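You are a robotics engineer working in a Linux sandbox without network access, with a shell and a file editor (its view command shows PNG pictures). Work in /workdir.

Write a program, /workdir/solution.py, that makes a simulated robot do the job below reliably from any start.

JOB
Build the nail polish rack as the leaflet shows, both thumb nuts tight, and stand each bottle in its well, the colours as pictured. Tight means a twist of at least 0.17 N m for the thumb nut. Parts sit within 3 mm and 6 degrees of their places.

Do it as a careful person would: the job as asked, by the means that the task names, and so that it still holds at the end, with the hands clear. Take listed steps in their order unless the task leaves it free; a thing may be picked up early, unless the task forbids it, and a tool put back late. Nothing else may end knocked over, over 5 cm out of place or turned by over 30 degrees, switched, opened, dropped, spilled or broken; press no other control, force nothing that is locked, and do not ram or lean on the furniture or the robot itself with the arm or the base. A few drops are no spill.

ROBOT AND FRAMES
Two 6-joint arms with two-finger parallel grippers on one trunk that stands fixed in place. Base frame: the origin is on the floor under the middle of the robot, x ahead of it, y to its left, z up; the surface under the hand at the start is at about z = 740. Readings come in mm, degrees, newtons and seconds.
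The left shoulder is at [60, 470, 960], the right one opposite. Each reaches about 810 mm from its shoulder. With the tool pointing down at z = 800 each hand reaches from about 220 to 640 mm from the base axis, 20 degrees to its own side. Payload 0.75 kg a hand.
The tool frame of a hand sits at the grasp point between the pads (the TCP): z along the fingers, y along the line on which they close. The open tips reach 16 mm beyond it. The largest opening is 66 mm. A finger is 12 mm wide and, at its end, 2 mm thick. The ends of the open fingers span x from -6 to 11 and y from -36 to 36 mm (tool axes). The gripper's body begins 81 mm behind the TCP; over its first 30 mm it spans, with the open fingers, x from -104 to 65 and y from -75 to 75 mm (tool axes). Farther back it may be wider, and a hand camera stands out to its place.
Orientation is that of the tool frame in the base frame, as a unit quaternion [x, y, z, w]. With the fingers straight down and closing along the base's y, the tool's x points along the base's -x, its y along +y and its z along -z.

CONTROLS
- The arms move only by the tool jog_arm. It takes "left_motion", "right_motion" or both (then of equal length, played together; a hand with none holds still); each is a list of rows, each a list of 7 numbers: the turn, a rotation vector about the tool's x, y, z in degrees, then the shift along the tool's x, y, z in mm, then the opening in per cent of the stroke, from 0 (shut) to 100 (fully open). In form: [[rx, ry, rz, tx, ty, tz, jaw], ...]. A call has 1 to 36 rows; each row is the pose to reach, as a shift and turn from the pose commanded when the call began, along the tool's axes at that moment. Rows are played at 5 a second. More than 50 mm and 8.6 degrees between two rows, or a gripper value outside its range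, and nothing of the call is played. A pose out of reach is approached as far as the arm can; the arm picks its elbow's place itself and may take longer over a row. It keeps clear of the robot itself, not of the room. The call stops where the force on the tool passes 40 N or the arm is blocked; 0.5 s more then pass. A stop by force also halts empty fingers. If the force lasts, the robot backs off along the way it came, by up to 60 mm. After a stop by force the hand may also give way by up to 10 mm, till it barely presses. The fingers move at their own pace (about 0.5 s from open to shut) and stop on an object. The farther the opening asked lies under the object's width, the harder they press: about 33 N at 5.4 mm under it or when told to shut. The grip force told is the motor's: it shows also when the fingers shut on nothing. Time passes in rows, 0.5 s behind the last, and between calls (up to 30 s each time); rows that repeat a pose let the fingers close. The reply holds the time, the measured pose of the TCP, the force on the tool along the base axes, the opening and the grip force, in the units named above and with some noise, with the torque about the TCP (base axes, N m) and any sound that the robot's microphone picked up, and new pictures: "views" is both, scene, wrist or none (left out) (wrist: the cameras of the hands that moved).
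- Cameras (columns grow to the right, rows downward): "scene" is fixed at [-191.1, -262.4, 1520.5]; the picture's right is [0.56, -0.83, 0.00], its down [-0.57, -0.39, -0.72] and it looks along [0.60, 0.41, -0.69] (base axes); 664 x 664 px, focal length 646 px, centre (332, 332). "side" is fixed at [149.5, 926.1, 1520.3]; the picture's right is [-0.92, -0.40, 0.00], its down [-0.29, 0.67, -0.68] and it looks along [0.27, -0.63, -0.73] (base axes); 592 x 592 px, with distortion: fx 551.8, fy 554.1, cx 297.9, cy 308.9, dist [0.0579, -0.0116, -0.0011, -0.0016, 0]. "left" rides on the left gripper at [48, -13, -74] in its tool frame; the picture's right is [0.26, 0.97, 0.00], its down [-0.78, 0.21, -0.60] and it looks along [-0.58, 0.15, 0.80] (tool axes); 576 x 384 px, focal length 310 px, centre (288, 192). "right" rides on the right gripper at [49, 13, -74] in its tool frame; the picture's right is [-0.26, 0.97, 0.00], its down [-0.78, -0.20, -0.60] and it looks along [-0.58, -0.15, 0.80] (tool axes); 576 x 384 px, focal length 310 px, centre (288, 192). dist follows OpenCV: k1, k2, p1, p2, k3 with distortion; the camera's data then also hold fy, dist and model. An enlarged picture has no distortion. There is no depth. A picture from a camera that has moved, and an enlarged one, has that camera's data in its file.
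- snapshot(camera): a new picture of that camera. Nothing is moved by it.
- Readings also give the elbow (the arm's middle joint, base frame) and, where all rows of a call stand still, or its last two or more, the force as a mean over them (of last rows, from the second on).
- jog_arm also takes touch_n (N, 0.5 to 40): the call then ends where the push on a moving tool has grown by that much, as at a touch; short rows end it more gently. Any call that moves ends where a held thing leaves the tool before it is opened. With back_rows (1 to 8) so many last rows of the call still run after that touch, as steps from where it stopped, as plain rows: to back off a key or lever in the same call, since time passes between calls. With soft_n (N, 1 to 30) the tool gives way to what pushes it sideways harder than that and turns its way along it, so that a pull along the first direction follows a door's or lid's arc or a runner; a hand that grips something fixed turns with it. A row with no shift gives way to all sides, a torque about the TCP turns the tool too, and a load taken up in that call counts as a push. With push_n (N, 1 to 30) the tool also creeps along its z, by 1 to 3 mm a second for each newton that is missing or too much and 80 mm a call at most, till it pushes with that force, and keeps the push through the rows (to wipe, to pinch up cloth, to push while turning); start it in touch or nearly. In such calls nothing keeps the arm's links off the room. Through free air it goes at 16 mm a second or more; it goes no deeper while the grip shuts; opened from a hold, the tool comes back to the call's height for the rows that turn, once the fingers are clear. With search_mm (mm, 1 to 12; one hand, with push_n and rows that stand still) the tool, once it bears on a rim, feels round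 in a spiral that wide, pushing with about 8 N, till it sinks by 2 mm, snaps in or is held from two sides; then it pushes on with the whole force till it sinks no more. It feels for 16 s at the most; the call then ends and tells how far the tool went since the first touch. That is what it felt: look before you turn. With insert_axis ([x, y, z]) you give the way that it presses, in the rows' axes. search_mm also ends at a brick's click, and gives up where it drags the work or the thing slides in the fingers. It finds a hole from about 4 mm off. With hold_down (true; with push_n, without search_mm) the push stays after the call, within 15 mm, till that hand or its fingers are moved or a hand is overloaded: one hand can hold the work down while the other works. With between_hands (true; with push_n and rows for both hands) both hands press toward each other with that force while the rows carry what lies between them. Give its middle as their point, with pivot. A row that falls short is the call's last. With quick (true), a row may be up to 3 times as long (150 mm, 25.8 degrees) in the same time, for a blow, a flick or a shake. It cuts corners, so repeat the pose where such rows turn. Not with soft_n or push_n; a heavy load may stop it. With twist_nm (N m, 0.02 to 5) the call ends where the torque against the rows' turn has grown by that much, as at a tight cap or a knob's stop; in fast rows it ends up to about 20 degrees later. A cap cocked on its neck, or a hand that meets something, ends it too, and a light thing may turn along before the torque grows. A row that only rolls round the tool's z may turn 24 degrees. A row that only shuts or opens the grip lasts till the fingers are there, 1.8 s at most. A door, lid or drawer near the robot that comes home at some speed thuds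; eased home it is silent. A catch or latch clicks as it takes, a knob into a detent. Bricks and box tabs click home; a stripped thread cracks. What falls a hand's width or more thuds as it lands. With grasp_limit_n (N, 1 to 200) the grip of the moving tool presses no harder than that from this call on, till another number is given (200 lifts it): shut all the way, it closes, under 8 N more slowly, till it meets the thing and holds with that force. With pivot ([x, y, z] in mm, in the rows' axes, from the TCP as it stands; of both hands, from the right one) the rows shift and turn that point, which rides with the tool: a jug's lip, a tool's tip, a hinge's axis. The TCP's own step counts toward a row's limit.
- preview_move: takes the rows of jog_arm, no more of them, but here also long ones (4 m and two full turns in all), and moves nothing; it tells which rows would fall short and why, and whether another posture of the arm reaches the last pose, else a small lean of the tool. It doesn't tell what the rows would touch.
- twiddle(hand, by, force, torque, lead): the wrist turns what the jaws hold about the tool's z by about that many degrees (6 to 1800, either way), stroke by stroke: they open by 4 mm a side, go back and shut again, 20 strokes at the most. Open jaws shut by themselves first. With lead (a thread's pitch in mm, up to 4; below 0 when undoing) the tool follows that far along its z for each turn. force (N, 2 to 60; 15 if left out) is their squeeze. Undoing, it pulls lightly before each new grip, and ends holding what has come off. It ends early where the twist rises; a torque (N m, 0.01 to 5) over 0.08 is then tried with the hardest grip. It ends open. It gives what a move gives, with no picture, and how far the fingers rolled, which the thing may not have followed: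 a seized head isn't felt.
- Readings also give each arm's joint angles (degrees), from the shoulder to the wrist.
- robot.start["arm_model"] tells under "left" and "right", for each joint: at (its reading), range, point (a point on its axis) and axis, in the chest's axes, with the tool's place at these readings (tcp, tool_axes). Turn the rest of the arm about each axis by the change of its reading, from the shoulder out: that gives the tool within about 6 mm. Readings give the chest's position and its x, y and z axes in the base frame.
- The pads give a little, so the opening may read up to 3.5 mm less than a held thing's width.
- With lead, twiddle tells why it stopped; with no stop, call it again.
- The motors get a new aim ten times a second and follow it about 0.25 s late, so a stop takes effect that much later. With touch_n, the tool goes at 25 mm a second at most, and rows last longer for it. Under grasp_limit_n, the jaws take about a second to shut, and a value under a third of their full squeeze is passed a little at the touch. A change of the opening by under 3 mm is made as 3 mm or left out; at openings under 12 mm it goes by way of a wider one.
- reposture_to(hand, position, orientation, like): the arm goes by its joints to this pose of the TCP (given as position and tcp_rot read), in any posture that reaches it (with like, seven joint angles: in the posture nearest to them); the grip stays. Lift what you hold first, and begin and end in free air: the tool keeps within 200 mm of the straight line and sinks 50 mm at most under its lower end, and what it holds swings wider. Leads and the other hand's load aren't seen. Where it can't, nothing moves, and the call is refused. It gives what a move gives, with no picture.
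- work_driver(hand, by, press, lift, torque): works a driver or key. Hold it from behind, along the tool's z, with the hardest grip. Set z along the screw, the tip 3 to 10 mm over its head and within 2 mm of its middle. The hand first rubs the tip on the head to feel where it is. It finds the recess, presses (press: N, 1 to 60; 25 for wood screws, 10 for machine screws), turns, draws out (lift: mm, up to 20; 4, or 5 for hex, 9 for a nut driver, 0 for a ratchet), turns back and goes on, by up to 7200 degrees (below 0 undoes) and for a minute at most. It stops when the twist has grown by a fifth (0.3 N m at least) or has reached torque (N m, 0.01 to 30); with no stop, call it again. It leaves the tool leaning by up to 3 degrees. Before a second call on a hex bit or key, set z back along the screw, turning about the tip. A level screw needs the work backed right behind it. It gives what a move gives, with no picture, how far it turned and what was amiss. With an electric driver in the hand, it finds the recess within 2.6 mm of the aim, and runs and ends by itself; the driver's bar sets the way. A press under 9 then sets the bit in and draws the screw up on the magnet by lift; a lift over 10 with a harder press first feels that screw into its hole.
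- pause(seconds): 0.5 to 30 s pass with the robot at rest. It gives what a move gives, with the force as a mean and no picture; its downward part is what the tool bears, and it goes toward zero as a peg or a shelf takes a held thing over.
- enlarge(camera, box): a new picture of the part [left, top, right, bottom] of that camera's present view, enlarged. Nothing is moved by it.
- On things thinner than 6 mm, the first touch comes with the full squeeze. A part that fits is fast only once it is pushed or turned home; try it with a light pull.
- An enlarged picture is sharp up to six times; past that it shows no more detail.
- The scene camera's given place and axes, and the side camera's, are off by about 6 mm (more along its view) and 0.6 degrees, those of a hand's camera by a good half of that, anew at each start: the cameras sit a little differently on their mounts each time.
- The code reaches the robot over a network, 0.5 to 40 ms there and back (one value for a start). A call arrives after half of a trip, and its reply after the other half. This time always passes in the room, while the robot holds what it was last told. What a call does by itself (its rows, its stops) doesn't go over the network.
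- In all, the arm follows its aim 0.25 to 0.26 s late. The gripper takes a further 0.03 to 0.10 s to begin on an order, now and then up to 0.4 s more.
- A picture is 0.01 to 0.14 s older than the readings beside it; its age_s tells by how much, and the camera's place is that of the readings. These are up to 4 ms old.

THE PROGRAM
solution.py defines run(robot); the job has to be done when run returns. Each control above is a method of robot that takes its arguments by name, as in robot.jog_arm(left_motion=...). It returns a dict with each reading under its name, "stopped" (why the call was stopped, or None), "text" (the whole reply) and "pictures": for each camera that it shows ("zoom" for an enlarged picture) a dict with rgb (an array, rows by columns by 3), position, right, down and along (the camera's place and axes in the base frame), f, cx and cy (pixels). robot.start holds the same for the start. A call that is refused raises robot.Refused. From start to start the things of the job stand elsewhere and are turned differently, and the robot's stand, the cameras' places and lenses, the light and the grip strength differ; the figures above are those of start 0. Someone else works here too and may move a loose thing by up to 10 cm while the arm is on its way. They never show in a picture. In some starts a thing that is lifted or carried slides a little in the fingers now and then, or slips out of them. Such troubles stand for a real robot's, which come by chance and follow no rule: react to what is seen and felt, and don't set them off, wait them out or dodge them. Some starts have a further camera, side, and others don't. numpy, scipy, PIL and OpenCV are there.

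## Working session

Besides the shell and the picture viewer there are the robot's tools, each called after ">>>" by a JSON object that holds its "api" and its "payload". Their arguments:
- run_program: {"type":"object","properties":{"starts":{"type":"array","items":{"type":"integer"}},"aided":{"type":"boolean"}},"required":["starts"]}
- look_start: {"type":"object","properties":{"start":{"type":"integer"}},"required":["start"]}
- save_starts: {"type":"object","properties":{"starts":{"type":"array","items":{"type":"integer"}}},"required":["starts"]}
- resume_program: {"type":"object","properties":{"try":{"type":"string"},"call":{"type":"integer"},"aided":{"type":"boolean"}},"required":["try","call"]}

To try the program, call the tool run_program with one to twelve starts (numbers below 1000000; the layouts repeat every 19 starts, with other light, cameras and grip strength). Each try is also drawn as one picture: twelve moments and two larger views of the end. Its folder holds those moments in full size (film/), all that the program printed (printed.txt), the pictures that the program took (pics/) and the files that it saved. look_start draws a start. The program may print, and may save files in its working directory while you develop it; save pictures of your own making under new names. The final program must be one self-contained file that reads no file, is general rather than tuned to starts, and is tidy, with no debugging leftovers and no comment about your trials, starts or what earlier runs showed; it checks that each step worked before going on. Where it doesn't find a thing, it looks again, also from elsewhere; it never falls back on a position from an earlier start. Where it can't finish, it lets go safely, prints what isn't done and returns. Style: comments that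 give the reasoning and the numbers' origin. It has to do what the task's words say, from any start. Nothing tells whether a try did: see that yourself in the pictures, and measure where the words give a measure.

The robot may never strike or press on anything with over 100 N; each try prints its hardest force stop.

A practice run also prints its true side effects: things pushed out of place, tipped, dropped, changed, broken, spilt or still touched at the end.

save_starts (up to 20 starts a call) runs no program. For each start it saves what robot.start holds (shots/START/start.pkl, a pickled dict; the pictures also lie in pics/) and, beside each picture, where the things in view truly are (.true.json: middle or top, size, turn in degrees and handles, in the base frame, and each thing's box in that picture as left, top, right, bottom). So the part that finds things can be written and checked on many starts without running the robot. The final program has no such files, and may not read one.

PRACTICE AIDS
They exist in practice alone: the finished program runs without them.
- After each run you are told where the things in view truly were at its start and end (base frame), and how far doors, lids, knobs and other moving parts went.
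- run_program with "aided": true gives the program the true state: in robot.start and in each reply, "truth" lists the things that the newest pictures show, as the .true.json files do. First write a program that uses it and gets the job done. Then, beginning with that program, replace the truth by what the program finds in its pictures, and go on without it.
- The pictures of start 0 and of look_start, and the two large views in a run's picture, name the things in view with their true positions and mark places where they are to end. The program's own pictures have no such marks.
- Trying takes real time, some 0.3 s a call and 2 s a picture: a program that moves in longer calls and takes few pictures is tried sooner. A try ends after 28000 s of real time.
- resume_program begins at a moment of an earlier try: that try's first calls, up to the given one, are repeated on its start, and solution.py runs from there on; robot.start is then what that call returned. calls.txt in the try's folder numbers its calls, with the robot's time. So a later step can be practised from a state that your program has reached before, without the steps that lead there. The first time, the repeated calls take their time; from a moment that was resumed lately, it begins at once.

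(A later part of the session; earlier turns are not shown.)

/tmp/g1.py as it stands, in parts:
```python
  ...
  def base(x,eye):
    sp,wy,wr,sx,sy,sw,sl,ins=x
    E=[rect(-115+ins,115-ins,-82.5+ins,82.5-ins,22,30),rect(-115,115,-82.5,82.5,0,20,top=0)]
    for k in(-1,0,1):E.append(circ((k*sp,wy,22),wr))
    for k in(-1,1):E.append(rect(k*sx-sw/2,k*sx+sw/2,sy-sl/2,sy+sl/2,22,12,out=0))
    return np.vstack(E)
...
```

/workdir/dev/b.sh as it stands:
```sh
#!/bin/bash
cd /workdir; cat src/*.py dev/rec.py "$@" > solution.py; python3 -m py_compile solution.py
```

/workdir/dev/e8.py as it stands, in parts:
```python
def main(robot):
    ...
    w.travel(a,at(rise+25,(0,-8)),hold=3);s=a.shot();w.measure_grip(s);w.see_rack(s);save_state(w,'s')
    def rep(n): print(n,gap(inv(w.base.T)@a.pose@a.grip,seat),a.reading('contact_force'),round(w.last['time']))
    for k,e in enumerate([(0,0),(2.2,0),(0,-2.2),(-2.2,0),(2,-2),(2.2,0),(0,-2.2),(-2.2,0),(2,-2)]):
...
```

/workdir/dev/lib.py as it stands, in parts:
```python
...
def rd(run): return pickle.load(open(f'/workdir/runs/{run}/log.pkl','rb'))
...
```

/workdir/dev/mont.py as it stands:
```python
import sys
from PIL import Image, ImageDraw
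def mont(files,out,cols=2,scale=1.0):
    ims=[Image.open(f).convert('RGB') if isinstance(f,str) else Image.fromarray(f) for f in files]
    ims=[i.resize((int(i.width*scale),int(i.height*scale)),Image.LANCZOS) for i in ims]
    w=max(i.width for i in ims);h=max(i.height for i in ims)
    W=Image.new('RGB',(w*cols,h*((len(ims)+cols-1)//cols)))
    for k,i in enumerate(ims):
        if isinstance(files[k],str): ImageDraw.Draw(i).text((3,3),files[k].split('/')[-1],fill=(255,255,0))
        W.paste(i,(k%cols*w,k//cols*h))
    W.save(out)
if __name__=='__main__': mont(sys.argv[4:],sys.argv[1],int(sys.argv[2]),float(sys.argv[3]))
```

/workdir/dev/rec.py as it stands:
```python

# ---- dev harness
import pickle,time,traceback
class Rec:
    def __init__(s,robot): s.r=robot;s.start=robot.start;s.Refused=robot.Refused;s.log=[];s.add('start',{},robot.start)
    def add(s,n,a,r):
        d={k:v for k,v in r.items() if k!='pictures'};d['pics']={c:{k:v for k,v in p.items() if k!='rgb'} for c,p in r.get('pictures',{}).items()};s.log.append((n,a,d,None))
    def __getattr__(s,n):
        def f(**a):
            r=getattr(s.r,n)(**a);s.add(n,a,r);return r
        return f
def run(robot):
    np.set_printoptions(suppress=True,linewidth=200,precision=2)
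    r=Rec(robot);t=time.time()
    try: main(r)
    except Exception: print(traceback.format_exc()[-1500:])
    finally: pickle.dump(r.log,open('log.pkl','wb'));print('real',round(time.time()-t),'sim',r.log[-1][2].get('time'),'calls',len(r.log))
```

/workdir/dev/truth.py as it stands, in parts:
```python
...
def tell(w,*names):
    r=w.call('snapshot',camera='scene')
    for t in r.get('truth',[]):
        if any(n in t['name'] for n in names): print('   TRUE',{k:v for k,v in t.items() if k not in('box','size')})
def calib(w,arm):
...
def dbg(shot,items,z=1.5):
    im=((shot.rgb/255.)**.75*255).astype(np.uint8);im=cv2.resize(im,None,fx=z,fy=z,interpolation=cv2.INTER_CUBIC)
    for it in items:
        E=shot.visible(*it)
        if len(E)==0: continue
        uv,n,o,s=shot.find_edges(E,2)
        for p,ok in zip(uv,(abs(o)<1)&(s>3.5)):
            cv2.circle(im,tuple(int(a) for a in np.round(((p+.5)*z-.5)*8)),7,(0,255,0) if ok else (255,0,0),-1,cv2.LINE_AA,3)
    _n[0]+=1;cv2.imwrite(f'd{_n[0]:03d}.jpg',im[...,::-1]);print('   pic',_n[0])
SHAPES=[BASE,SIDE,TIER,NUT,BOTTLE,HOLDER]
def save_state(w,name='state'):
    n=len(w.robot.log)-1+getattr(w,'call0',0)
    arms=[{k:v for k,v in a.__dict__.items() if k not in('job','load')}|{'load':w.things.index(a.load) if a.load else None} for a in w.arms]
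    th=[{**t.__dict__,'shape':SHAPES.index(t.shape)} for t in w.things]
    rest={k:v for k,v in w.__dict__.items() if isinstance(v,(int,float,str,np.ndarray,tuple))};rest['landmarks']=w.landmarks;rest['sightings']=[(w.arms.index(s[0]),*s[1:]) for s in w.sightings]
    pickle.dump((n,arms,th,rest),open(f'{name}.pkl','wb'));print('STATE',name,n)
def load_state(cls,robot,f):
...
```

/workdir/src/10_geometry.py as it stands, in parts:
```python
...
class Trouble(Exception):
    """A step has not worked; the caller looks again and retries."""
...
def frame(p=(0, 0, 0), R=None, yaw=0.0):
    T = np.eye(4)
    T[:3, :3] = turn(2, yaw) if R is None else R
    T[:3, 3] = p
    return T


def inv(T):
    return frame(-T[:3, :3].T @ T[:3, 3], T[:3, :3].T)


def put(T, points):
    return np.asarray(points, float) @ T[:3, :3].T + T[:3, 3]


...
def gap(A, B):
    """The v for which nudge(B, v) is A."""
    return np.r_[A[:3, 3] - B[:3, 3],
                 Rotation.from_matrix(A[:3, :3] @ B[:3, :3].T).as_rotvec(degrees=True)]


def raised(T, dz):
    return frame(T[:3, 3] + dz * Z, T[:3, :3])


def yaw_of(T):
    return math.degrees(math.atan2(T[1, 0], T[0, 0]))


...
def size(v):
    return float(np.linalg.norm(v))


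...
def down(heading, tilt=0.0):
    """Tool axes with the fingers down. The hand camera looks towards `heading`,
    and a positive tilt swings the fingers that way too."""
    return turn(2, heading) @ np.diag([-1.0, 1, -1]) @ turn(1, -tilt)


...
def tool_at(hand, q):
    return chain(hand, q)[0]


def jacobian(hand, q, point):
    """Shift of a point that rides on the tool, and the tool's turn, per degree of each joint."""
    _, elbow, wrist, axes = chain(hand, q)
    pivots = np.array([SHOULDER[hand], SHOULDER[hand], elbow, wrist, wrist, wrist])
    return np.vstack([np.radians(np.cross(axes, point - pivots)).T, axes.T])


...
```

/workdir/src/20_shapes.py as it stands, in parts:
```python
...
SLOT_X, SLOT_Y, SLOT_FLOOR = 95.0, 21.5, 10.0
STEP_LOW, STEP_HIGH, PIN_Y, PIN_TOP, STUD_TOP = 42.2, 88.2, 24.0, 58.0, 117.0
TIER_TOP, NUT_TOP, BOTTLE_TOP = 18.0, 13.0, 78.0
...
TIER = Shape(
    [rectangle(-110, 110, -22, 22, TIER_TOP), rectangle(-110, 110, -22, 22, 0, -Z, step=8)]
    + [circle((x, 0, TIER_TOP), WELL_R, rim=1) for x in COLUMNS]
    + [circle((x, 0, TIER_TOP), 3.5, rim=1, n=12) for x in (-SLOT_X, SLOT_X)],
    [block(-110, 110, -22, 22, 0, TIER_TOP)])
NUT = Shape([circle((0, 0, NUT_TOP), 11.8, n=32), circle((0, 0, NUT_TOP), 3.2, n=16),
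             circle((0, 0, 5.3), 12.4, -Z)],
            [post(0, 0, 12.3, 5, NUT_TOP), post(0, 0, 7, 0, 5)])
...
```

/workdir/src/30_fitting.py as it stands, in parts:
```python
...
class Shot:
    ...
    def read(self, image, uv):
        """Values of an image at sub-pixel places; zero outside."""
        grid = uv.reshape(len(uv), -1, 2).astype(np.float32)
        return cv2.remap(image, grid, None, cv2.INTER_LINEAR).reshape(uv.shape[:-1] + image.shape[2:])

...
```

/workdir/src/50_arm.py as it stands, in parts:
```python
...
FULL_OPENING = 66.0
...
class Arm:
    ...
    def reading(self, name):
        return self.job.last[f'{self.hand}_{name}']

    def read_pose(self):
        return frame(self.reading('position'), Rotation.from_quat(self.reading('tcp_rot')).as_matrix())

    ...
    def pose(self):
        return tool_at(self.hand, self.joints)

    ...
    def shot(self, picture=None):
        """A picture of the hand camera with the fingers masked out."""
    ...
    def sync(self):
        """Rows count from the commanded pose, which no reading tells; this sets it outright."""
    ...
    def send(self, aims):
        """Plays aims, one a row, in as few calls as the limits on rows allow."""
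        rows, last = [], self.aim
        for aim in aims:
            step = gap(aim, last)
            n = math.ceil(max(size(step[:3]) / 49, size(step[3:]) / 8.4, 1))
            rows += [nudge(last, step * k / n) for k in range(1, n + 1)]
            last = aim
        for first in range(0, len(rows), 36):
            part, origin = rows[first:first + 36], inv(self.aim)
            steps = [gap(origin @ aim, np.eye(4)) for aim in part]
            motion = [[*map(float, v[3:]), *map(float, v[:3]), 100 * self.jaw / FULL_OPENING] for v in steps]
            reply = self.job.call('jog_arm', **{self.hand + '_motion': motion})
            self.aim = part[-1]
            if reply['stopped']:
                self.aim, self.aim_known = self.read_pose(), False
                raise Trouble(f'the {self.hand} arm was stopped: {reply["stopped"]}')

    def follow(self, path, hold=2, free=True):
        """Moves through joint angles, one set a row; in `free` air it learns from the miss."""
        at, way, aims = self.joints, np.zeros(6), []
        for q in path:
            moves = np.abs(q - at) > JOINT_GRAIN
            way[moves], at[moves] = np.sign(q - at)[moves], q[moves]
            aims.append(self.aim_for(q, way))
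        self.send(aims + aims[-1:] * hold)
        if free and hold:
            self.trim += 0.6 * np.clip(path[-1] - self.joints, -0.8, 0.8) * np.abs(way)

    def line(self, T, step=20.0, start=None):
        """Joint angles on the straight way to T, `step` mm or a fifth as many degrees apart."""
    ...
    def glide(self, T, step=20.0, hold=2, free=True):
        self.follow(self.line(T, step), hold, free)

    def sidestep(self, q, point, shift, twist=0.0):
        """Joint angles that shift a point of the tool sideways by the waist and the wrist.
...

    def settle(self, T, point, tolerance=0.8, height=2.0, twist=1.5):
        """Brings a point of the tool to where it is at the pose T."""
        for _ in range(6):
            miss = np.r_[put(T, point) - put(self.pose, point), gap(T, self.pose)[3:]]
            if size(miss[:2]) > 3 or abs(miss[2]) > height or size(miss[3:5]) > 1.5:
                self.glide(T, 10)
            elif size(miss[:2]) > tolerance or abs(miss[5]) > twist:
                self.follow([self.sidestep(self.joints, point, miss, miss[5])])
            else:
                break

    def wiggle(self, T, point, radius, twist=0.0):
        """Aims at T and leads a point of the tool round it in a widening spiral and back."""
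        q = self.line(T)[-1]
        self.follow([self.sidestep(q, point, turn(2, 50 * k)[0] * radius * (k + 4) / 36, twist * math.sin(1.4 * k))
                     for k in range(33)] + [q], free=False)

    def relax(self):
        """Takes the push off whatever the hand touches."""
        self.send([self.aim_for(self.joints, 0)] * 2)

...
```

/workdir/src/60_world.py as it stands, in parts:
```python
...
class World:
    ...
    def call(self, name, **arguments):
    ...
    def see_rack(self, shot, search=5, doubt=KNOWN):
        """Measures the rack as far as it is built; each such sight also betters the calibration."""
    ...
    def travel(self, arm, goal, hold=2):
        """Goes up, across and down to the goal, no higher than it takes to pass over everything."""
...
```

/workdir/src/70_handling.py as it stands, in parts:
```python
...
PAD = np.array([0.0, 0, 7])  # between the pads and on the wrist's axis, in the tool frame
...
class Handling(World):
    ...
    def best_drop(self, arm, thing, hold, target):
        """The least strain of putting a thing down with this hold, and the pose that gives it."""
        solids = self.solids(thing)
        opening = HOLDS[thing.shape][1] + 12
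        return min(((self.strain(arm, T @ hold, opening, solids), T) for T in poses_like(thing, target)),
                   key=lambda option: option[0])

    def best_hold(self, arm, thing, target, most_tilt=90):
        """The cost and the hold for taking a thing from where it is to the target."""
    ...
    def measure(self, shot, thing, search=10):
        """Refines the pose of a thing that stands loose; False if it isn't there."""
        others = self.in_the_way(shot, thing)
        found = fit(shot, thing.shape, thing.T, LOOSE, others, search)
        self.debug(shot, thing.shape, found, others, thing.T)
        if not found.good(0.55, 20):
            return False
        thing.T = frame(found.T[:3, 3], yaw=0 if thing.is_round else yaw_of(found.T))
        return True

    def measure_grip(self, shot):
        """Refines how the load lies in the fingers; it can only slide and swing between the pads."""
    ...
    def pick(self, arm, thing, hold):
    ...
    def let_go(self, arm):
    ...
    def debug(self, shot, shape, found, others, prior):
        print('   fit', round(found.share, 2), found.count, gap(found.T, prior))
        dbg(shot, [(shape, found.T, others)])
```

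```bash
cd /workdir; grep -v "pic \|stopped in" runs/014_start0/printed.txt | head -52 | cut -c1-140
```

```text
   fit 0.86 326 [ 0.42 -0.83  0.2  -0.05  0.16 -0.28]
   fit 0.92 425 [-2.4   1.14 -0.48  0.11  0.13  0.06]
   fit 0.82 324 [-0.51 -0.49 -0.23  0.16 -0.02  0.  ]
skip
   fit 0.93 393 [-0.09  0.72  0.64 -0.   -0.05  0.01]
[-0.03 -0.32  0.23  1.69  0.55 -1.27]
   fit 0.93 127 [-0.65 -4.22  0.81  0.11 -0.3  -0.02]
opening 43.6 [ 1.6   0.07  0.26  0.   -0.01  0.19]
   fit 0.95 128 [ 0.59  0.04 -0.15 -0.15 -0.99  0.15]
   fit 0.98 87 [ 0.21  0.52  0.08  0.08 -0.08 -0.01]
STATE s 117
ERR (0, 0)
hover [-0.63 -0.12 18.15  0.04  0.26  0.03] [-1.0, 1.2, -0.9] 265
down [ 0.48 -0.93 13.4  -0.05  0.1   0.04] [-0.7, 2.8, 1.8] 267
wiggle [ 0.15  0.31 11.38 -0.06  0.2  -0.23] [0.9, -2.2, -0.7] 274
   fit 0.96 129 [ 0.03 -0.03 -0.   -0.09  0.02 -0.  ]
   fit 0.84 77 [ 0.4   0.07 -0.08 -0.05 -0.16 -0.09]
ERR (2.2, 0)
hover [ 1.66 -0.41 19.09 -0.03  0.11  0.13] [1.4, -1.5, -1.1] 281
down [ 2.22 -0.43 15.87 -0.32 -0.14  0.13] [-2.5, 2.4, 1.9] 283
wiggle [ 3.32 -4.22 15.51 -0.94 -0.34  0.14] [-0.8, -0.7, 2.3] 291
   fit 0.94 127 [ 0.05  0.05 -0.22 -0.24  0.09  0.02]
   fit 0.93 87 [-0.39 -0.29  0.03 -0.07 -0.01 -0.  ]
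ERR (0, -2.2)
hover [ 0.11 -1.66 18.99  0.12  0.06 -0.17] [0.2, 0.1, -1.7] 301
down [ 1.17 -3.35 15.65 -0.38 -0.2  -0.04] [0.2, -0.8, 1.9] 302
wiggle [ 1.14 -0.57 10.17  0.13 -0.04  0.12] [0.3, 0.3, 0.7] 310
   fit 0.96 129 [-0.05  0.04 -0.14 -0.11 -0.27  0.02]
   fit 0.93 88 [ 0.22  0.21 -0.18 -0.08 -0.07 -0.06]
ERR (-2.2, 0)
hover [-1.65 -0.32 19.71 -0.08 -0.06 -0.09] [0.3, 1.3, -1.3] 320
down [-1.34 -0.89 14.76 -0.58 -0.32  0.01] [1.4, -0.4, 0.7] 322
wiggle [-0.53 -1.39 12.35 -0.15 -0.37 -0.12] [-2.6, 4.8, -0.2] 329
   fit 0.98 132 [ 0.01 -0.02 -0.    0.01  0.03 -0.01]
   fit 0.87 81 [-0.01 -0.03  0.01 -0.03 -0.04 -0.04]
ERR (2, -2)
hover [ 2.07 -1.91 17.68  0.08 -0.02  0.04] [1.8, -3.3, -0.5] 343
down [ 0.81  0.36 10.28  0.59  0.19 -0.01] [-0.4, 2.0, 0.2] 344
   fit 0.97 131 [-0.05  0.04  0.08 -0.01 -0.11  0.01]
   fit 0.91 88 [-0.13  0.17  0.13 -0.14 -0.18  0.05]
ERR (2.2, 0)
hover [ 1.91  0.14 19.96  0.01 -0.08  0.07] [-0.3, 1.5, 0.0] 351
down [ 2.85 -0.98 15.58 -0.25 -0.27  0.09] [0.2, -0.3, 2.1] 353
search [-1.1   2.25 -0.07 -0.82 -0.   -0.35] [2.1, -2.4, 1.5] 360
   fit 0.96 130 [-0.06 -0.03 -0.17 -0.   -0.36  0.01]
   fit 0.93 89 [-0.6   1.02  0.23 -0.14 -0.14 -0.16]
ERR (0, -2.2)
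hover [-0.62 -2.24 18.32 -0.1   0.02  0.1 ] [0.6, -1.0, -1.1] 371
down [ 0.24 -2.91 15.54 -0.27 -0.14  0.11] [-0.2, 1.3, 7.4] 373
search [ 3.63 -0.09  0.34 -0.31 -0.69 -0.35] [-1.3, 0.8, 4.1] 381
   fit 0.96 129 [ 0.08 -0.01 -0.14  0.01  0.41  0.05]
   fit 0.86 84 [ 0.15 -0.05  0.1  -0.11 -0.08 -0.2 ]
```

```bash
cd /workdir; python3 - <<'E'
s=open('src/50_arm.py').read()
a=s.index("    def wiggle(");b=s.index("    def relax(")
s=s[:a]+'''    def feel_in(self, force, radius):
        """Pushes straight down, feeling for the hole if the load bears on its rim."""
        still = [0.0] * 6 + [100 * self.jaw / FULL_OPENING]
        reply = self.job.call('jog_arm', **{self.hand + '_motion': [still] * 3}, push_n=force, search_mm=radius,
                              insert_axis=(-self.pose[2, :3]).tolist())
        print(reply['stopped'])
        self.lose_aim()

    def lose_aim(self):
        """After a stop the robot aims at about the pose that it reads."""
        self.aim, self.aim_known = self.read_pose(), False

'''+s[b:]
s=s.replace("""                self.aim, self.aim_known = self.read_pose(), False
                raise""","""                self.lose_aim()
                raise""")
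s=s.replace("""        at, way, aims = self.joints, np.zeros(6), []
""","""        if free:
            self.sync()
        at, way, aims = self.joints, np.zeros(6), []
""")
open('src/50_arm.py','w').write(s)
E
cat > dev/e9.py <<'E'
def main(robot):
    w=load_state(Handling,robot,'014_start0/s.pkl');a=w.left
    def rep(n): print(n,gap(inv(w.base.T)@a.pose@a.grip,seat),a.reading('contact_force'),a.opening,round(w.last['time']))
    at=lambda h,e=(0,0):raised(w.base.T@frame((*e,0))@seat@inv(a.grip),h)
    tiers=[t for t in w.things if t.shape is TIER]
    for tier,y,z,rise in zip(tiers,(-PIN_Y,PIN_Y),(STEP_LOW,STEP_HIGH),(16,29)):
        seat=frame((0,SLOT_Y+y,SLOT_FLOOR+z))
        if not a.load: w.pick(a,tier,w.best_hold(a,tier,w.base.T@seat)[1])
        seat=inv(w.base.T)@w.best_drop(a,tier,inv(a.grip),w.base.T@seat)[1]
        w.travel(a,at(rise+25,(0,-8*(y<0))),hold=3);s=a.shot();w.measure_grip(s);w.see_rack(s)
        a.glide(at(rise+3),6);a.settle(at(rise+3),a.grip[:3,3],1,1.5,.3);rep('hover')
        a.feel_in(8,4);rep('search');w.touched=True;w.let_go(a);tier.seat=seat;w.see_rack(a.shot())
    tell(w,'tier')
    nut=[t for t in w.things if t.shape is NUT][0]
    seat=frame((-95,SLOT_Y+PIN_Y,SLOT_FLOOR+STEP_HIGH+TIER_TOP));cost,hold=w.best_hold(a,nut,w.base.T@seat,0)
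    w.pick(a,nut,hold)
    seat=inv(w.base.T)@w.best_drop(a,nut,inv(a.grip),w.base.T@seat)[1]
    w.travel(a,at(11+30),hold=3);s=a.shot();w.measure_grip(s);w.see_rack(s);print(a.grip[:3,3]);save_state(w,'s')
    a.glide(at(11+3),6);a.settle(at(11+3),a.grip[:3,3],.6,1.5);rep('hover')
    a.glide(at(11-3),2,free=False);rep('down');tell(w,'nut')
    a.feel_in(6,3);rep('search');tell(w,'nut','base');w.measure_grip(a.shot());save_state(w,'s2')
    for k in range(4):
        r=w.call('twiddle',hand='left',by=360 if k==0 else 1800,force=15,torque=.25,lead=1.0);print(r['stopped'],r['fingers rolled'],r['strokes']);rep('tw');tell(w,'nut','base')
E
sed -i "s/print('   TRUE',{k:v for k,v in t.items() if k not in('box','size')})/print('   TRUE',*[v for k,v in t.items() if k not in('box','size')])/; s/;print('   pic',_n\[0\])//" dev/truth.py
sed -i "s/print('   fit', round/print('   fit', _n[0] + 1, round/" src/70_handling.py
dev/b.sh dev/truth.py dev/e9.py
```

```text
(no output)
```

>>> {"api": "resume_program", "payload": {"try": "014_start0", "call": 117, "aided": true}}

```text
start 0: the program ran to its end; ended at 359 s after 36 calls; force stops 1, the hardest at 40 N; side effects: rack nut0 is still touched; rack cheek1 is still touched; rack shelf1 is still touched; picture: runs/015_start0/film.png
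truly, at the start (base frame, mm): rack base middle [346.0, 21.0, 751.0], turned 7.0 degrees; stepped rack side middle [362.0, 339.0, 804.0], turned -107.0 degrees; rack tier middle [432.0, 644.0, 749.0], turned 16.0 degrees; stepped rack side middle [342.0, 276.0, 804.0], turned -107.0 degrees; rack tier middle [461.0, 505.0, 749.0], turned -166.0 degrees; red nail polish middle [475.0, -173.0, 779.0], turned -106.0 degrees; pink nail polish middle [378.0, -121.0, 779.0], turned 0.0 degrees; white nail polish middle [237.0, 217.0, 779.0], turned 38.0 degrees; orange nail polish middle [336.0, -194.0, 779.0], turned 9.0 degrees; yellow nail polish middle [431.0, -241.0, 779.0], turned 22.0 degrees; green nail polish middle [595.0, -163.0, 779.0], turned 95.0 degrees; blue nail polish middle [458.0, -118.0, 779.0], turned 22.0 degrees; purple nail polish middle [538.0, -57.0, 779.0], turned 121.0 degrees; black nail polish middle [587.0, 47.0, 779.0], turned -43.0 degrees; thumb nut middle [398.0, 158.0, 746.0], turned 147.0 degrees; thumb nut middle [350.0, 159.0, 746.0], turned 74.0 degrees
truly, at the end (base frame, mm): rack base middle [296.0, 12.0, 751.0], turned 19.0 degrees; stepped rack side middle [374.0, 65.0, 811.0], turned 19.0 degrees; rack tier middle [293.0, 10.0, 804.0], turned 20.0 degrees; stepped rack side middle [195.0, 0.0, 809.0], turned 19.0 degrees; rack tier middle [273.0, 55.0, 849.0], turned -159.0 degrees; red nail polish middle [475.0, -173.0, 779.0], turned -106.0 degrees; pink nail polish middle [378.0, -121.0, 779.0], turned 0.0 degrees; white nail polish middle [237.0, 217.0, 779.0], turned 38.0 degrees; orange nail polish middle [336.0, -194.0, 779.0], turned 9.0 degrees; yellow nail polish middle [431.0, -241.0, 779.0], turned 22.0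 degrees; green nail polish middle [595.0, -163.0, 779.0], turned 95.0 degrees; blue nail polish middle [458.0, -118.0, 779.0], turned 22.0 degrees; purple nail polish middle [538.0, -57.0, 779.0], turned 121.0 degrees; black nail polish middle [587.0, 47.0, 779.0], turned -43.0 degrees; thumb nut middle [399.0, 159.0, 748.0], turned 147.0 degrees; thumb nut middle [350.0, 159.0, 746.0], turned 74.0 degrees
   fit 1 0.95 128 [-0.03 -0.    0.07 -0.   -0.05  0.04]
   fit 2 0.91 89 [ 0.34 -0.17  0.07  0.   -0.15 -0.01]
hover [ 0.23 -0.02 18.81  0.14  0.04  0.04] [0.9, -2.1, 1.8] 43.6 266
None
search [-3.87  2.91 -0.34 -0.86 -0.96 -0.62] [10.9, -11.4, 6.9] 43.6 284
   fit 3 0.92 306 [-1.82  3.41 -0.09 -0.32 -0.21 -0.94]
   fit 4 0.93 127 [-0.75 -4.49  0.76  0.08 -0.23 -0.4 ]
opening 43.6 [ 0.04  0.04  0.88 -0.09  0.21  0.1 ]
   fit 5 0.94 125 [ 0.11  0.03  0.09 -0.13 -0.77 -0.02]
   fit 6 1.0 93 [ 0.05 -0.29 -0.18 -0.35  0.13 -0.29]
hover [-0.   -0.14 33.17  0.03  0.11 -0.24] [0.5, -0.8, 0.0] 43.6 309
None
search [-5.22 -0.32 -0.7  -0.01  0.07  0.3 ] [2.7, -5.3, 3.9] 43.6 325
   fit 7 0.88 268 [-0.44 -0.36 -0.08 -0.14 -0.17  0.15]
   TRUE rack tier [344.0, 21.0, 801.0] 6.0 0 [792.0, 810.0]
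   TRUE rack tier [339.0, 69.0, 847.0] -174.0 0 [838.0, 856.0]
   fit 8 0.97 56 [-4.83 -3.14  0.07  0.    0.01 -0.  ]
Traceback (most recent call last):
  File "solution.py", line 978, in run
    try: main(r)
         ~~~~^^^
  File "solution.py", line 1061, in main
    w.pick(a,nut,hold)
    ~~~~~~^^^^^^^^^^^^
  File "solution.py", line 942, in pick
    arm.settle(tool, PAD, 1.2, 1.5, 1.0)
    ~~~~~~~~~~^^^^^^^^^^^^^^^^^^^^^^^^^^
  File "solution.py", line 628, in settle
    self.glide(T, 10)
    ~~~~~~~~~~^^^^^^^
  File "solution.py", line 612, in glide
    self.follow(self.line(T, step), hold, free)
    ~~~~~~~~~~~^^^^^^^^^^^^^^^^^^^^^^^^^^^^^^^^
  File "solution.py", line 597, in follow
    self.send(aims + aims[-1:] * hold)
    ~~~~~~~~~^^^^^^^^^^^^^^^^^^^^^^^^^
  File "solution.py", line 586, in send
    raise Trouble(f'the {self.hand} arm was stopped: {reply["stopped"]}')
<run_path>.Trouble: the left arm was stopped: stopped in row 5 (left hand): the force on the tool passed its limit at 40 N (the readings are from after the stop); the commanded pose is now the measured one

real 196 sim 358.8 calls 37
```

```bash
cd /workdir; cat > /tmp/a.py <<'E'
exec(open('/workdir/dev/lib.py').read())
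L=rd('015_start0')
for n,a,d,_ in L[-9:]:
    if 'left_position' in d: print(n,len(a.get('left_motion',[])),np.round(a.get('left_motion',[[0]])[-1],1),d['left_position'],d['left_joint angles'],d['left_contact_force'],d['left_opening'],d['time'],d['stopped'])
E
python3 /tmp/a.py; ls runs/015_start0/film; python3 dev/mont.py /tmp/m.png 2 1 runs/015_start0/d008.jpg $(ls runs/015_start0/film/* | tail -3)
```

```text
jog_arm 36 [-0.1  0.3 86.   1.1  6.6 11.3 72.7] [406.4, 162.7, 779.5] [42.0, 36.3, 0.0, 92.5, -1.3, 50.3, 77.8] [2.7, 5.6, 4.2] 47.5 342.9 None
jog_arm 28 [-0.1  0.1 61.8  3.   0.3  8.5 72.7] [414.0, 167.2, 773.6] [41.2, 36.9, 0.0, 92.5, -1.9, 48.7, 18.2] [15.0, 6.3, 5.9] 47.5 349.2 None
jog_arm 7 [-0.   0.8  0.9  4.2 -3.7 13.9 72.7] [415.4, 166.3, 768.0] [41.1, 37.7, 0.0, 92.5, -1.7, 47.7, 16.9] [13.0, 8.7, 14.6] 47.5 351.1 None
jog_arm 5 [-0.3  1.2  1.   5.6 -2.5  4.3 72.7] [414.6, 166.4, 768.0] [41.1, 37.7, 0.0, 92.4, -1.6, 48.0, 16.8] [17.2, 8.4, 14.4] 47.5 352.6 None
jog_arm 5 [-0.1  0.4  1.   3.  -3.3  4.5 72.7] [414.5, 166.1, 767.8] [41.1, 37.8, 0.0, 92.3, -1.6, 48.1, 16.5] [20.6, 8.1, 18.8] 47.5 354.3 None
jog_arm 5 [-0.1  0.5  1.   3.5 -3.2  4.8 72.7] [414.6, 165.6, 767.5] [41.1, 37.8, 0.0, 92.3, -1.5, 47.9, 16.1] [22.0, 9.3, 22.7] 47.7 355.8 None
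jog_arm 5 [-0.3  1.   1.   5.  -2.7  4.7 72.7] [414.4, 165.5, 767.4] [41.1, 37.8, 0.0, 92.3, -1.5, 47.9, 16.1] [24.4, 8.2, 26.5] 47.9 357.4 None
jog_arm 5 [-0.2  0.7  1.   4.  -2.8  4.7 72.7] [416.5, 166.5, 767.9] [40.9, 37.7, 0.0, 92.5, -1.6, 47.4, 16.9] [5.3, -0.6, 4.2] 47.9 358.8 stopped in row 5 (left hand): the force on the tool passed its limit at 40 N (the readings are from after the stop); the commanded pose is now the measured one
00_201s.png
01_217s.png
02_229s.png
03_246s.png
04_260s.png
05_284s.png
06_284s.png
07_300s.png
08_325s.png
09_329s.png
10_349s.png
11_359s.png
```

View /tmp/m.png

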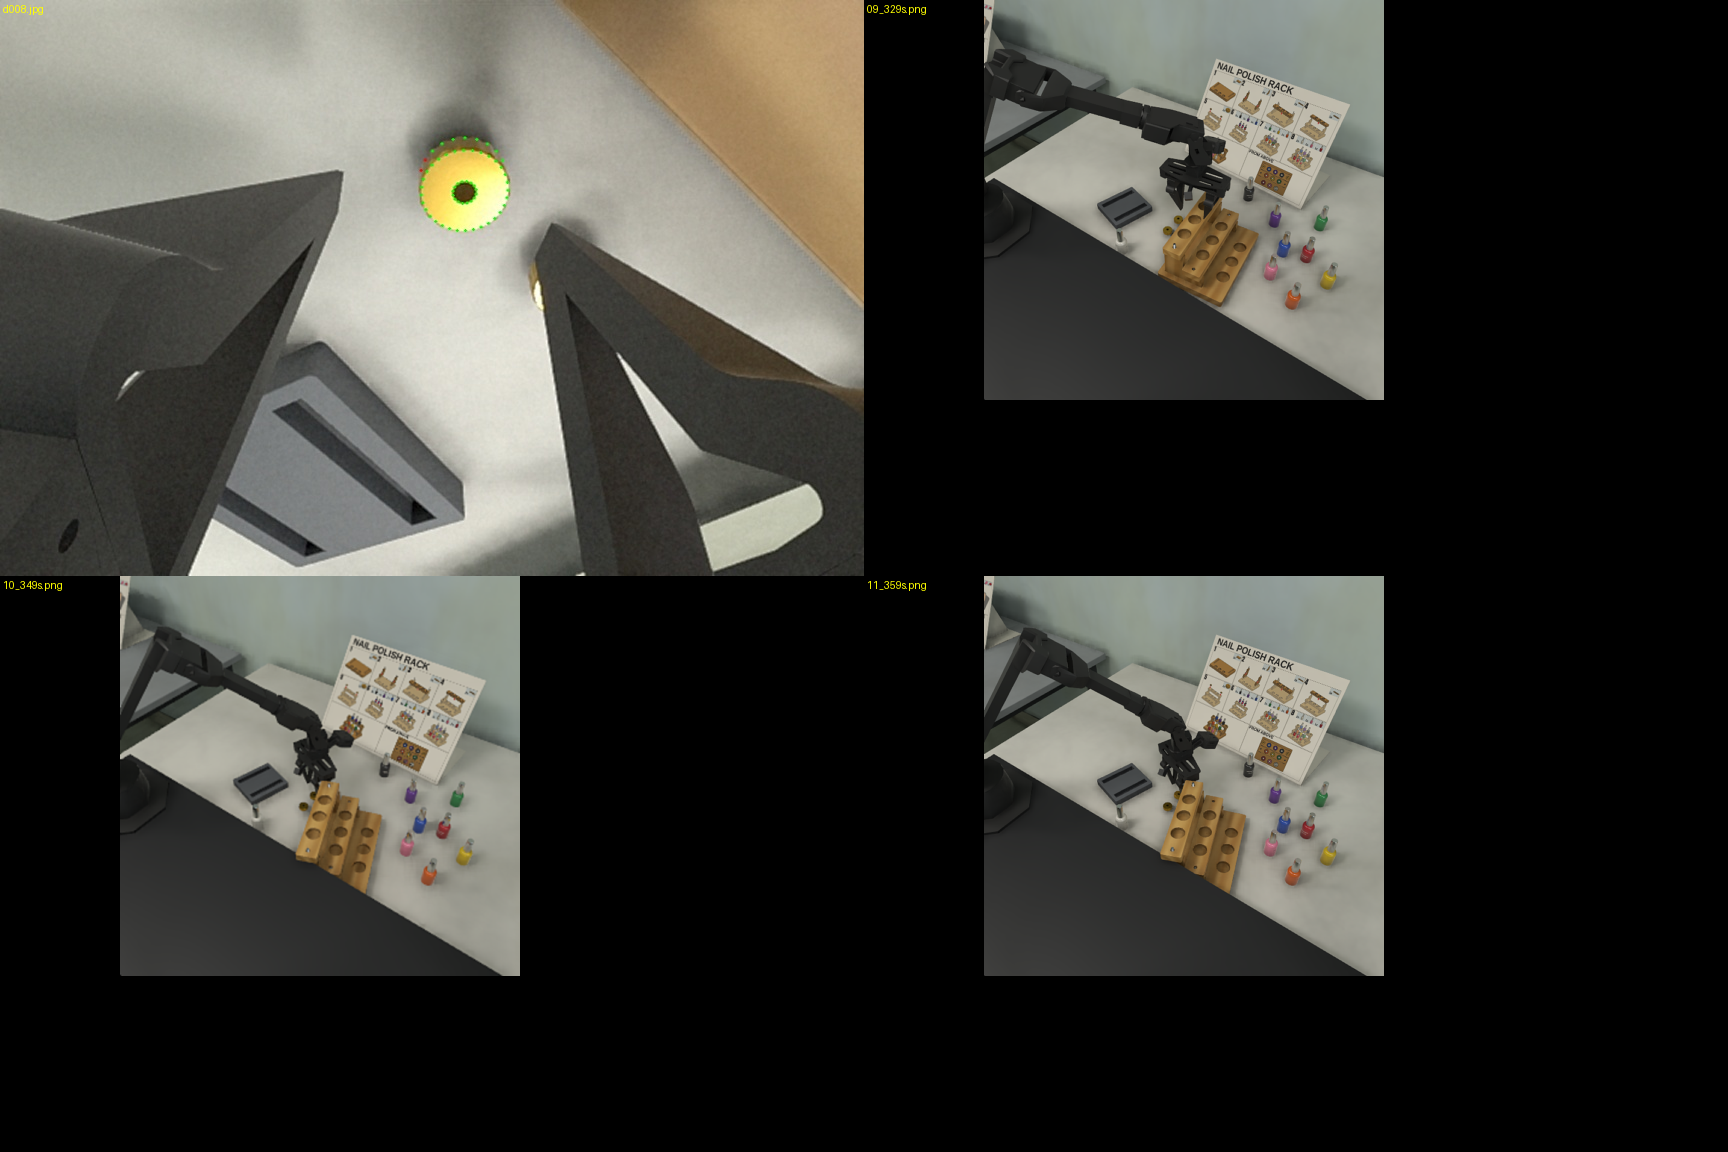

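```bash
cd /workdir; python3 - <<'E'
s=open('src/70_handling.py').read()
s=s.replace("yaw=0 if thing.is_round else yaw_of(found.T))","yaw=yaw_of(thing.T if thing.is_round else found.T))")
open('src/70_handling.py','w').write(s)
s=open('src/50_arm.py').read()
s=s.replace("""        for _ in range(6):
            miss = np.r_[put(T, point) - put(self.pose, point), gap(T, self.pose)[3:]]
""","""        for attempt in range(6):
            miss = np.r_[put(T, point) - put(self.pose, point), gap(T, self.pose)[3:]]
            if attempt and size(miss[:3]) > 7:
                self.trim[:] = 0  # it was learnt against an obstacle
                raise Trouble(f'something holds the {self.hand} arm up')
""")
open('src/50_arm.py','w').write(s)
s=open('dev/e9.py').read()
s=s.replace("        a.feel_in(8,4);rep('search');w.touched","        a.glide(at(rise-7),2.5,free=False);rep('down')\n        if (a.pose@a.grip)[2,3]-(w.base.T@seat)[2,3]>rise-3: a.feel_in(8,4);rep('search')\n        else: a.glide(at(-6),5,free=False);rep('home')\n        w.touched")
s=s.replace("    tell(w,'tier')\n","    tell(w,'tier');save_state(w,'s0')\n")
open('dev/e9.py','w').write(s)
E
dev/b.sh dev/truth.py dev/e9.py
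```

```text
(no output)
```

>>> {"api": "resume_program", "payload": {"try": "014_start0", "call": 117, "aided": true}}

```text
start 0: the program ran to its end; ended at 303 s after 28 calls; force stops 0; side effects: none; picture: runs/016_start0/film.png
truly, at the start (base frame, mm): rack base middle [346.0, 21.0, 751.0], turned 7.0 degrees; stepped rack side middle [362.0, 339.0, 804.0], turned -107.0 degrees; rack tier middle [432.0, 644.0, 749.0], turned 16.0 degrees; stepped rack side middle [342.0, 276.0, 804.0], turned -107.0 degrees; rack tier middle [461.0, 505.0, 749.0], turned -166.0 degrees; red nail polish middle [475.0, -173.0, 779.0], turned -106.0 degrees; pink nail polish middle [378.0, -121.0, 779.0], turned 0.0 degrees; white nail polish middle [237.0, 217.0, 779.0], turned 38.0 degrees; orange nail polish middle [336.0, -194.0, 779.0], turned 9.0 degrees; yellow nail polish middle [431.0, -241.0, 779.0], turned 22.0 degrees; green nail polish middle [595.0, -163.0, 779.0], turned 95.0 degrees; blue nail polish middle [458.0, -118.0, 779.0], turned 22.0 degrees; purple nail polish middle [538.0, -57.0, 779.0], turned 121.0 degrees; black nail polish middle [587.0, 47.0, 779.0], turned -43.0 degrees; thumb nut middle [398.0, 158.0, 746.0], turned 147.0 degrees; thumb nut middle [350.0, 159.0, 746.0], turned 74.0 degrees
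truly, at the end (base frame, mm): rack base middle [346.0, 21.0, 751.0], turned 7.0 degrees; stepped rack side middle [441.0, 53.0, 809.0], turned 6.0 degrees; rack tier middle [349.0, 18.0, 801.0], turned 7.0 degrees; stepped rack side middle [252.0, 31.0, 809.0], turned 7.0 degrees; rack tier middle [347.0, 65.0, 862.0], turned -173.0 degrees; red nail polish middle [475.0, -173.0, 779.0], turned -106.0 degrees; pink nail polish middle [378.0, -121.0, 779.0], turned 0.0 degrees; white nail polish middle [237.0, 217.0, 779.0], turned 38.0 degrees; orange nail polish middle [336.0, -194.0, 779.0], turned 9.0 degrees; yellow nail polish middle [431.0, -241.0, 779.0], turned 22.0 degrees; green nail polish middle [595.0, -163.0, 779.0], turned 95.0 degrees; blue nail polish middle [458.0, -118.0, 779.0], turned 22.0 degrees; purple nail polish middle [538.0, -57.0, 779.0], turned 121.0 degrees; black nail polish middle [587.0, 47.0, 779.0], turned -43.0 degrees; thumb nut middle [398.0, 158.0, 746.0], turned 147.0 degrees; thumb nut middle [350.0, 159.0, 746.0], turned 74.0 degrees
   fit 1 0.96 129 [ 0.02 -0.    0.   -0.14 -0.01  0.01]
   fit 2 0.93 89 [ 0.24  0.11  0.09 -0.03 -0.14 -0.09]
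hover [ 0.24 -0.36 19.3   0.06  0.14 -0.02] [0.9, -1.5, 0.7] 43.6 265
down [-0.39  0.85  8.01  0.29  0.23  0.  ] [-1.4, 2.1, 0.2] 43.6 267
home [ 0.8  -0.6  -0.61  0.02  0.05  0.11] [-0.9, 2.4, 10.3] 43.6 269
   fit 3 0.81 257 [ 0.42 -0.05 -0.35  0.44 -0.04  0.04]
   fit 4 0.93 126 [-0.93 -4.92  0.62  0.07 -0.25 -0.24]
opening 43.6 [-0.28 -1.41  0.96 -0.06  0.09 -0.16]
   fit 5 0.89 119 [-0.37  0.02 -0.11  0.01 -0.75  0.08]
   fit 6 0.95 91 [ 0.08 -0.55  0.27  0.2   0.15 -0.19]
hover [-0.17 -0.41 32.26 -0.36  0.04  0.25] [-0.6, 0.2, -1.4] 43.6 295
down [ 0.65 -0.57 24.07 -0.51 -0.29  0.34] [0.0, -2.0, 2.7] 43.6 297
home [ 6.45 -1.44 13.68 -1.44 -1.39  0.45] [0.0, 5.7, 22.1] 43.6 299
   fit 7 0.42 125 [-0.07  1.43  2.29  0.6   0.65 -0.54]
   TRUE rack tier [349.0, 18.0, 801.0] 7.0 0 [792.0, 811.0]
   TRUE rack tier [347.0, 65.0, 862.0] -173.0 9 [837.0, 887.0]
STATE s0 145
Traceback (most recent call last):
  File "solution.py", line 981, in run
    try: main(r)
         ~~~~^^^
  File "solution.py", line 1067, in main
    w.pick(a,nut,hold)
    ~~~~~~^^^^^^^^^^^^
  File "solution.py", line 938, in pick
    clear = top + 26 - (thing.T @ hold)[2, 3]  # the fingertips 10 mm over the thing
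                        ~~~~~~~~^~~~~~
ValueError: matmul: Input operand 1 does not have enough dimensions (has 0, gufunc core with signature (n?,k),(k,m?)->(n?,m?) requires 1)

real 72 sim None calls 29
```

```bash
cd /workdir; python3 - <<'E'
s=open('src/50_arm.py').read()
s=s.replace("    def feel_in(",'''    def rock_down(self, T, angle):
        """Goes slowly to T, rocking the hand to and fro about its axis on the way."""
        path = np.linspace(self.joints, self.line(T)[-1], 25)[1:]
        path[:, 5] += angle * np.sin(np.arange(1, 25) * np.pi / 3)
        self.follow(path, free=False)

    def feel_in(''')
open('src/50_arm.py','w').write(s)
E
cat > dev/e10.py <<'E'
def main(robot):
    w=load_state(Handling,robot,'014_start0/s.pkl');a=w.left
    def ends(): return [round(float(put(inv(w.base.T@seat)@a.pose@a.grip,(x,0,0))[2]),1) for x in(-95,95)]
    def rep(n): print(n,gap(inv(w.base.T)@a.pose@a.grip,seat),ends(),a.reading('contact_force'),round(w.last['time']))
    at=lambda h,e=(0,0,0):raised(w.base.T@seat@frame((*e[:2],0),yaw=e[2])@inv(a.grip),h)
    y,z,rise=PIN_Y,STEP_HIGH,29
    seat=frame((0,SLOT_Y+y,SLOT_FLOOR+z));seat=inv(w.base.T)@w.best_drop(a,a.load,inv(a.grip),w.base.T@seat)[1]
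    for e in[(0,0,.8),(0,1.5,0),(0,-1.5,0),(0,0,-.8),(1.2,1,.5),(-1.2,-1,.5),(-1.5,1,-.5),(0,-2.3,0),(2.2,0,.6)]:
        w.travel(a,at(rise+22),hold=3);s=a.shot();w.measure_grip(s);w.see_rack(s);print('ERR',e)
        a.glide(at(rise+3,e),6);a.settle(at(rise+3,e),a.grip[:3,3],.8,1.5,.3);rep('hover')
        a.rock_down(at(rise-6,e),1.2);w.measure_grip(a.shot());rep('rock')
        if min(ends())>rise-2: a.feel_in(6,4);w.measure_grip(a.shot());rep('search')
        elif max(ends())>rise-2: a.rock_down(raised(a.pose,-5),2.2);w.measure_grip(a.shot());rep('rock2')
        w.touched=True;a.glide(raised(a.pose,rise+8-min(ends())),4,free=False)
E
sed -i "s/        print('   fit', _n/        if getattr(self,'verbose',0) or not found.good(.8,40): print('   fit', _n/" src/70_handling.py
dev/b.sh dev/truth.py dev/e10.py
```

```text
(no output)
```

>>> {"api": "resume_program", "payload": {"try": "014_start0", "call": 117, "aided": false}}

```text
start 0: the program ran to its end; ended at 440 s after 80 calls; force stops 0; side effects: rack shelf0 is still touched; picture: runs/017_start0/film.png
truly, at the start (base frame, mm): rack base middle [346.0, 21.0, 751.0], turned 7.0 degrees; stepped rack side middle [362.0, 339.0, 804.0], turned -107.0 degrees; rack tier middle [432.0, 644.0, 749.0], turned 16.0 degrees; stepped rack side middle [342.0, 276.0, 804.0], turned -107.0 degrees; rack tier middle [461.0, 505.0, 749.0], turned -166.0 degrees; red nail polish middle [475.0, -173.0, 779.0], turned -106.0 degrees; pink nail polish middle [378.0, -121.0, 779.0], turned 0.0 degrees; white nail polish middle [237.0, 217.0, 779.0], turned 38.0 degrees; orange nail polish middle [336.0, -194.0, 779.0], turned 9.0 degrees; yellow nail polish middle [431.0, -241.0, 779.0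], turned 22.0 degrees; green nail polish middle [595.0, -163.0, 779.0], turned 95.0 degrees; blue nail polish middle [458.0, -118.0, 779.0], turned 22.0 degrees; purple nail polish middle [538.0, -57.0, 779.0], turned 121.0 degrees; black nail polish middle [587.0, 47.0, 779.0], turned -43.0 degrees; thumb nut middle [398.0, 158.0, 746.0], turned 147.0 degrees; thumb nut middle [350.0, 159.0, 746.0], turned 74.0 degrees
truly, at the end (base frame, mm): rack base middle [346.0, 21.0, 751.0], turned 7.0 degrees; stepped rack side middle [438.0, 53.0, 808.0], turned 7.0 degrees; rack tier middle [350.0, 65.0, 884.0], turned 3.0 degrees; stepped rack side middle [249.0, 31.0, 808.0], turned 7.0 degrees; rack tier middle [461.0, 505.0, 749.0], turned -166.0 degrees; red nail polish middle [475.0, -173.0, 779.0], turned -106.0 degrees; pink nail polish middle [378.0, -121.0, 779.0], turned 0.0 degrees; white nail polish middle [237.0, 217.0, 779.0], turned 38.0 degrees; orange nail polish middle [336.0, -194.0, 779.0], turned 9.0 degrees; yellow nail polish middle [431.0, -241.0, 779.0], turned 22.0 degrees; green nail polish middle [595.0, -163.0, 779.0], turned 95.0 degrees; blue nail polish middle [458.0, -118.0, 779.0], turned 22.0 degrees; purple nail polish middle [538.0, -57.0, 779.0], turned 121.0 degrees; black nail polish middle [587.0, 47.0, 779.0], turned -43.0 degrees; thumb nut middle [398.0, 158.0, 746.0], turned 147.0 degrees; thumb nut middle [350.0, 159.0, 746.0], turned 74.0 degrees
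ERR (0, 0, 0.8)
hover [ 0.25  0.5  31.34 -0.05 -0.02  0.85] [31.3, 31.4] [1.3, -1.3, 0.7] 267
rock [ 0.01  0.36 21.39  0.15  0.1   0.53] [21.6, 21.2] [-0.6, 1.0, 0.2] 273
ERR (0, 1.5, 0)
hover [ 0.27  1.6  33.45 -0.04 -0.04 -0.01] [33.4, 33.5] [-1.6, 1.7, -2.4] 280
rock [-0.21  1.11 21.4  -0.03  0.61  0.07] [22.4, 20.4] [-0.5, 0.2, -0.1] 286
ERR (0, -1.5, 0)
hover [ 0.18 -1.91 31.77 -0.46 -0.14 -0.01] [31.5, 32.0] [1.6, -2.6, 0.0] 293
rock [ 0.37 -2.31 28.34 -0.62 -0.39  0.12] [27.7, 29.0] [-0.4, -0.4, 11.9] 299
stopped in row 3 (left hand): it sank and bears again, or is held from two sides; the commanded pose is now the measured one
search [-2.44  1.89  0.02 -0.81 -0.43  0.11] [-0.7, 0.7] [0.8, -0.3, 4.1] 310
ERR (0, 0, -0.8)
hover [-0.    0.03 31.52  0.14  0.01 -0.81] [31.5, 31.5] [0.0, -0.3, 0.7] 318
rock [ 0.29  1.03 20.59 -0.01 -0.15 -0.93] [20.3, 20.8] [0.9, -0.9, 0.5] 323
ERR (1.2, 1, 0.5)
hover [ 1.43  0.96 32.03 -0.02 -0.22  0.4 ] [31.7, 32.4] [-0.2, -1.8, 0.5] 329
rock [ 0.72 -0.08 23.46 -0.25  2.56  0.49] [27.7, 19.2] [0.4, 1.1, 1.5] 335
rock2 [ 0.79 -0.83 19.48 -0.57  4.92  0.92] [27.6, 11.3] [0.9, -1.2, 3.0] 341
ERR (-1.2, -1, 0.5)
hover [-1.59 -0.59 32.32  0.06  0.1   0.73] [32.5, 32.2] [-0.2, -0.1, -1.8] 350
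rock [-0.58 -1.66 24.61 -0.35  1.95  0.67] [27.9, 21.4] [0.5, -1.1, 2.8] 356
rock2 [-0.81 -2.39 20.59 -0.6   4.6   0.9 ] [28.2, 13.0] [-0.6, 2.1, 0.7] 362
ERR (-1.5, 1, -0.5)
hover [-1.03  0.51 33.22 -0.14  0.03 -0.58] [33.3, 33.2] [-0.9, 0.2, -1.5] 374
rock [-2.13  0.47 23.26  0.29 -0.07 -0.67] [23.2, 23.4] [0.1, 0.7, 0.2] 379
ERR (0, -2.3, 0)
hover [ 0.5  -2.04 32.63  0.24 -0.35  0.01] [32.0, 33.2] [1.5, -2.3, -0.2] 386
rock [ 3.83 -3.06 28.39 -0.38 -0.46 -0.05] [27.6, 29.2] [-0.5, -0.3, 11.0] 392
None
search [ 9.53 -0.21 28.95 -0.36 -0.74 -5.  ] [27.7, 30.2] [-3.4, 5.2, 8.2] 408
ERR (2.2, 0, 0.6)
hover [ 2.15 -0.22 32.52  0.02  0.08  0.7 ] [32.6, 32.4] [0.6, -0.9, -1.5] 416
rock [ 3.88 -1.09 28.48 -0.4  -0.39  0.31] [27.8, 29.1] [1.3, -2.6, 11.6] 421
None
search [ 9.39 -0.26 29.03 -0.37 -0.7  -4.2 ] [27.9, 30.2] [-2.5, 5.4, 6.0] 438
real 298 sim 439.8 calls 81
```

```bash
cd /workdir; python3 - <<'E'
s=open('src/50_arm.py').read()
a=s.index("    def settle(");b=s.index("    def feel_in(")
s=s[:a]+'''    def swung(self, point, z):
        """The joint angles after the shoulder alone has taken a point of the tool to the height z."""
        q, p = self.joints, put(self.pose, point)
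        q[1] += (z - p[2]) / jacobian(self.hand, q, p)[2, 1]
        return q

    def settle(self, T, point, tolerance=0.8, twist=1.5, hover=0.0):
        """Brings a point of the tool to where the pose T has it, or to where `land` takes it there."""
        goal = put(T, point)
        for attempt in range(10):
            height = put(self.pose, point)[2] - goal[2] - hover
            end = tool_at(self.hand, self.swung(point, goal[2])) if hover else self.pose
            miss = np.r_[goal - put(end, point), gap(T, end)[3:]]
            if attempt and max(size(miss[:2]), abs(height)) > 7:
                self.trim[:] = 0  # it was learnt against an obstacle
                raise Trouble(f'something holds the {self.hand} arm up')
            if size(miss[:2]) > 4 or abs(height) > 1.5 + hover / 5 + attempt / 10 or size(miss[3:5]) > 2:
                self.glide(raised(T, hover), 6)
            elif size(miss[:2]) > tolerance * (1 + attempt / 15) or abs(miss[5]) > twist:
                self.follow([self.sidestep(self.joints, point, miss, miss[5])], hold=1)
            else:
                break
        self.tries = attempt

    def land(self, point, z, rock=0.0):
        """Lowers a point of the tool by the shoulder alone, whose arc no other joint's friction
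        can bend. `rock` turns the hand to and fro about its axis on the way."""
        rows = 18 if rock else 5
        path = np.linspace(self.joints, self.swung(point, z), rows + 1)[1:]
        path[:, 5] += rock * np.sin(np.arange(1, rows + 1) * np.pi / 3)
        self.follow(path, free=False)

'''+s[b:]
open('src/50_arm.py','w').write(s)
s=open('src/70_handling.py').read()
s=s.replace("arm.settle(tool, PAD, 1.2, 1.5, 1.0)","arm.settle(tool, PAD, 1.2, 1.0)")
open('src/70_handling.py','w').write(s)
E
cat > dev/e11.py <<'E'
def main(robot):
    w=load_state(Handling,robot,'014_start0/s.pkl');a=w.left;P=a.grip[:3,3]
    for p,hd in(([340,40,910],0),([420,60,915],10),([330,150,905],-20),([430,330,830],-60)):
        for k in range(4):
            T=frame(np.add(p,[k*3,-k*2,k*.7]),down(hd));w.travel(a,raised(T,25));t=w.last['time']
            a.glide(raised(T,4),6);a.settle(T,P,.45,.2,4);n=a.tries;h=gap(a.pose,T)[2];t=w.last['time']-t
            pred=put(tool_at('left',a.swung(P,put(T,P)[2])),P)-put(T,P)
            a.land(P,put(T,P)[2]-4);z=put(a.pose,P)-put(T,P)
            print(n,round(t),round(h,1),pred[:2],put(tool_at('left',a.swung(P,put(T,P)[2])),P)[:2]-put(T,P)[:2],z,gap(a.pose,T)[3:])
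E
dev/b.sh dev/truth.py dev/e11.py
```

```text
(no output)
```

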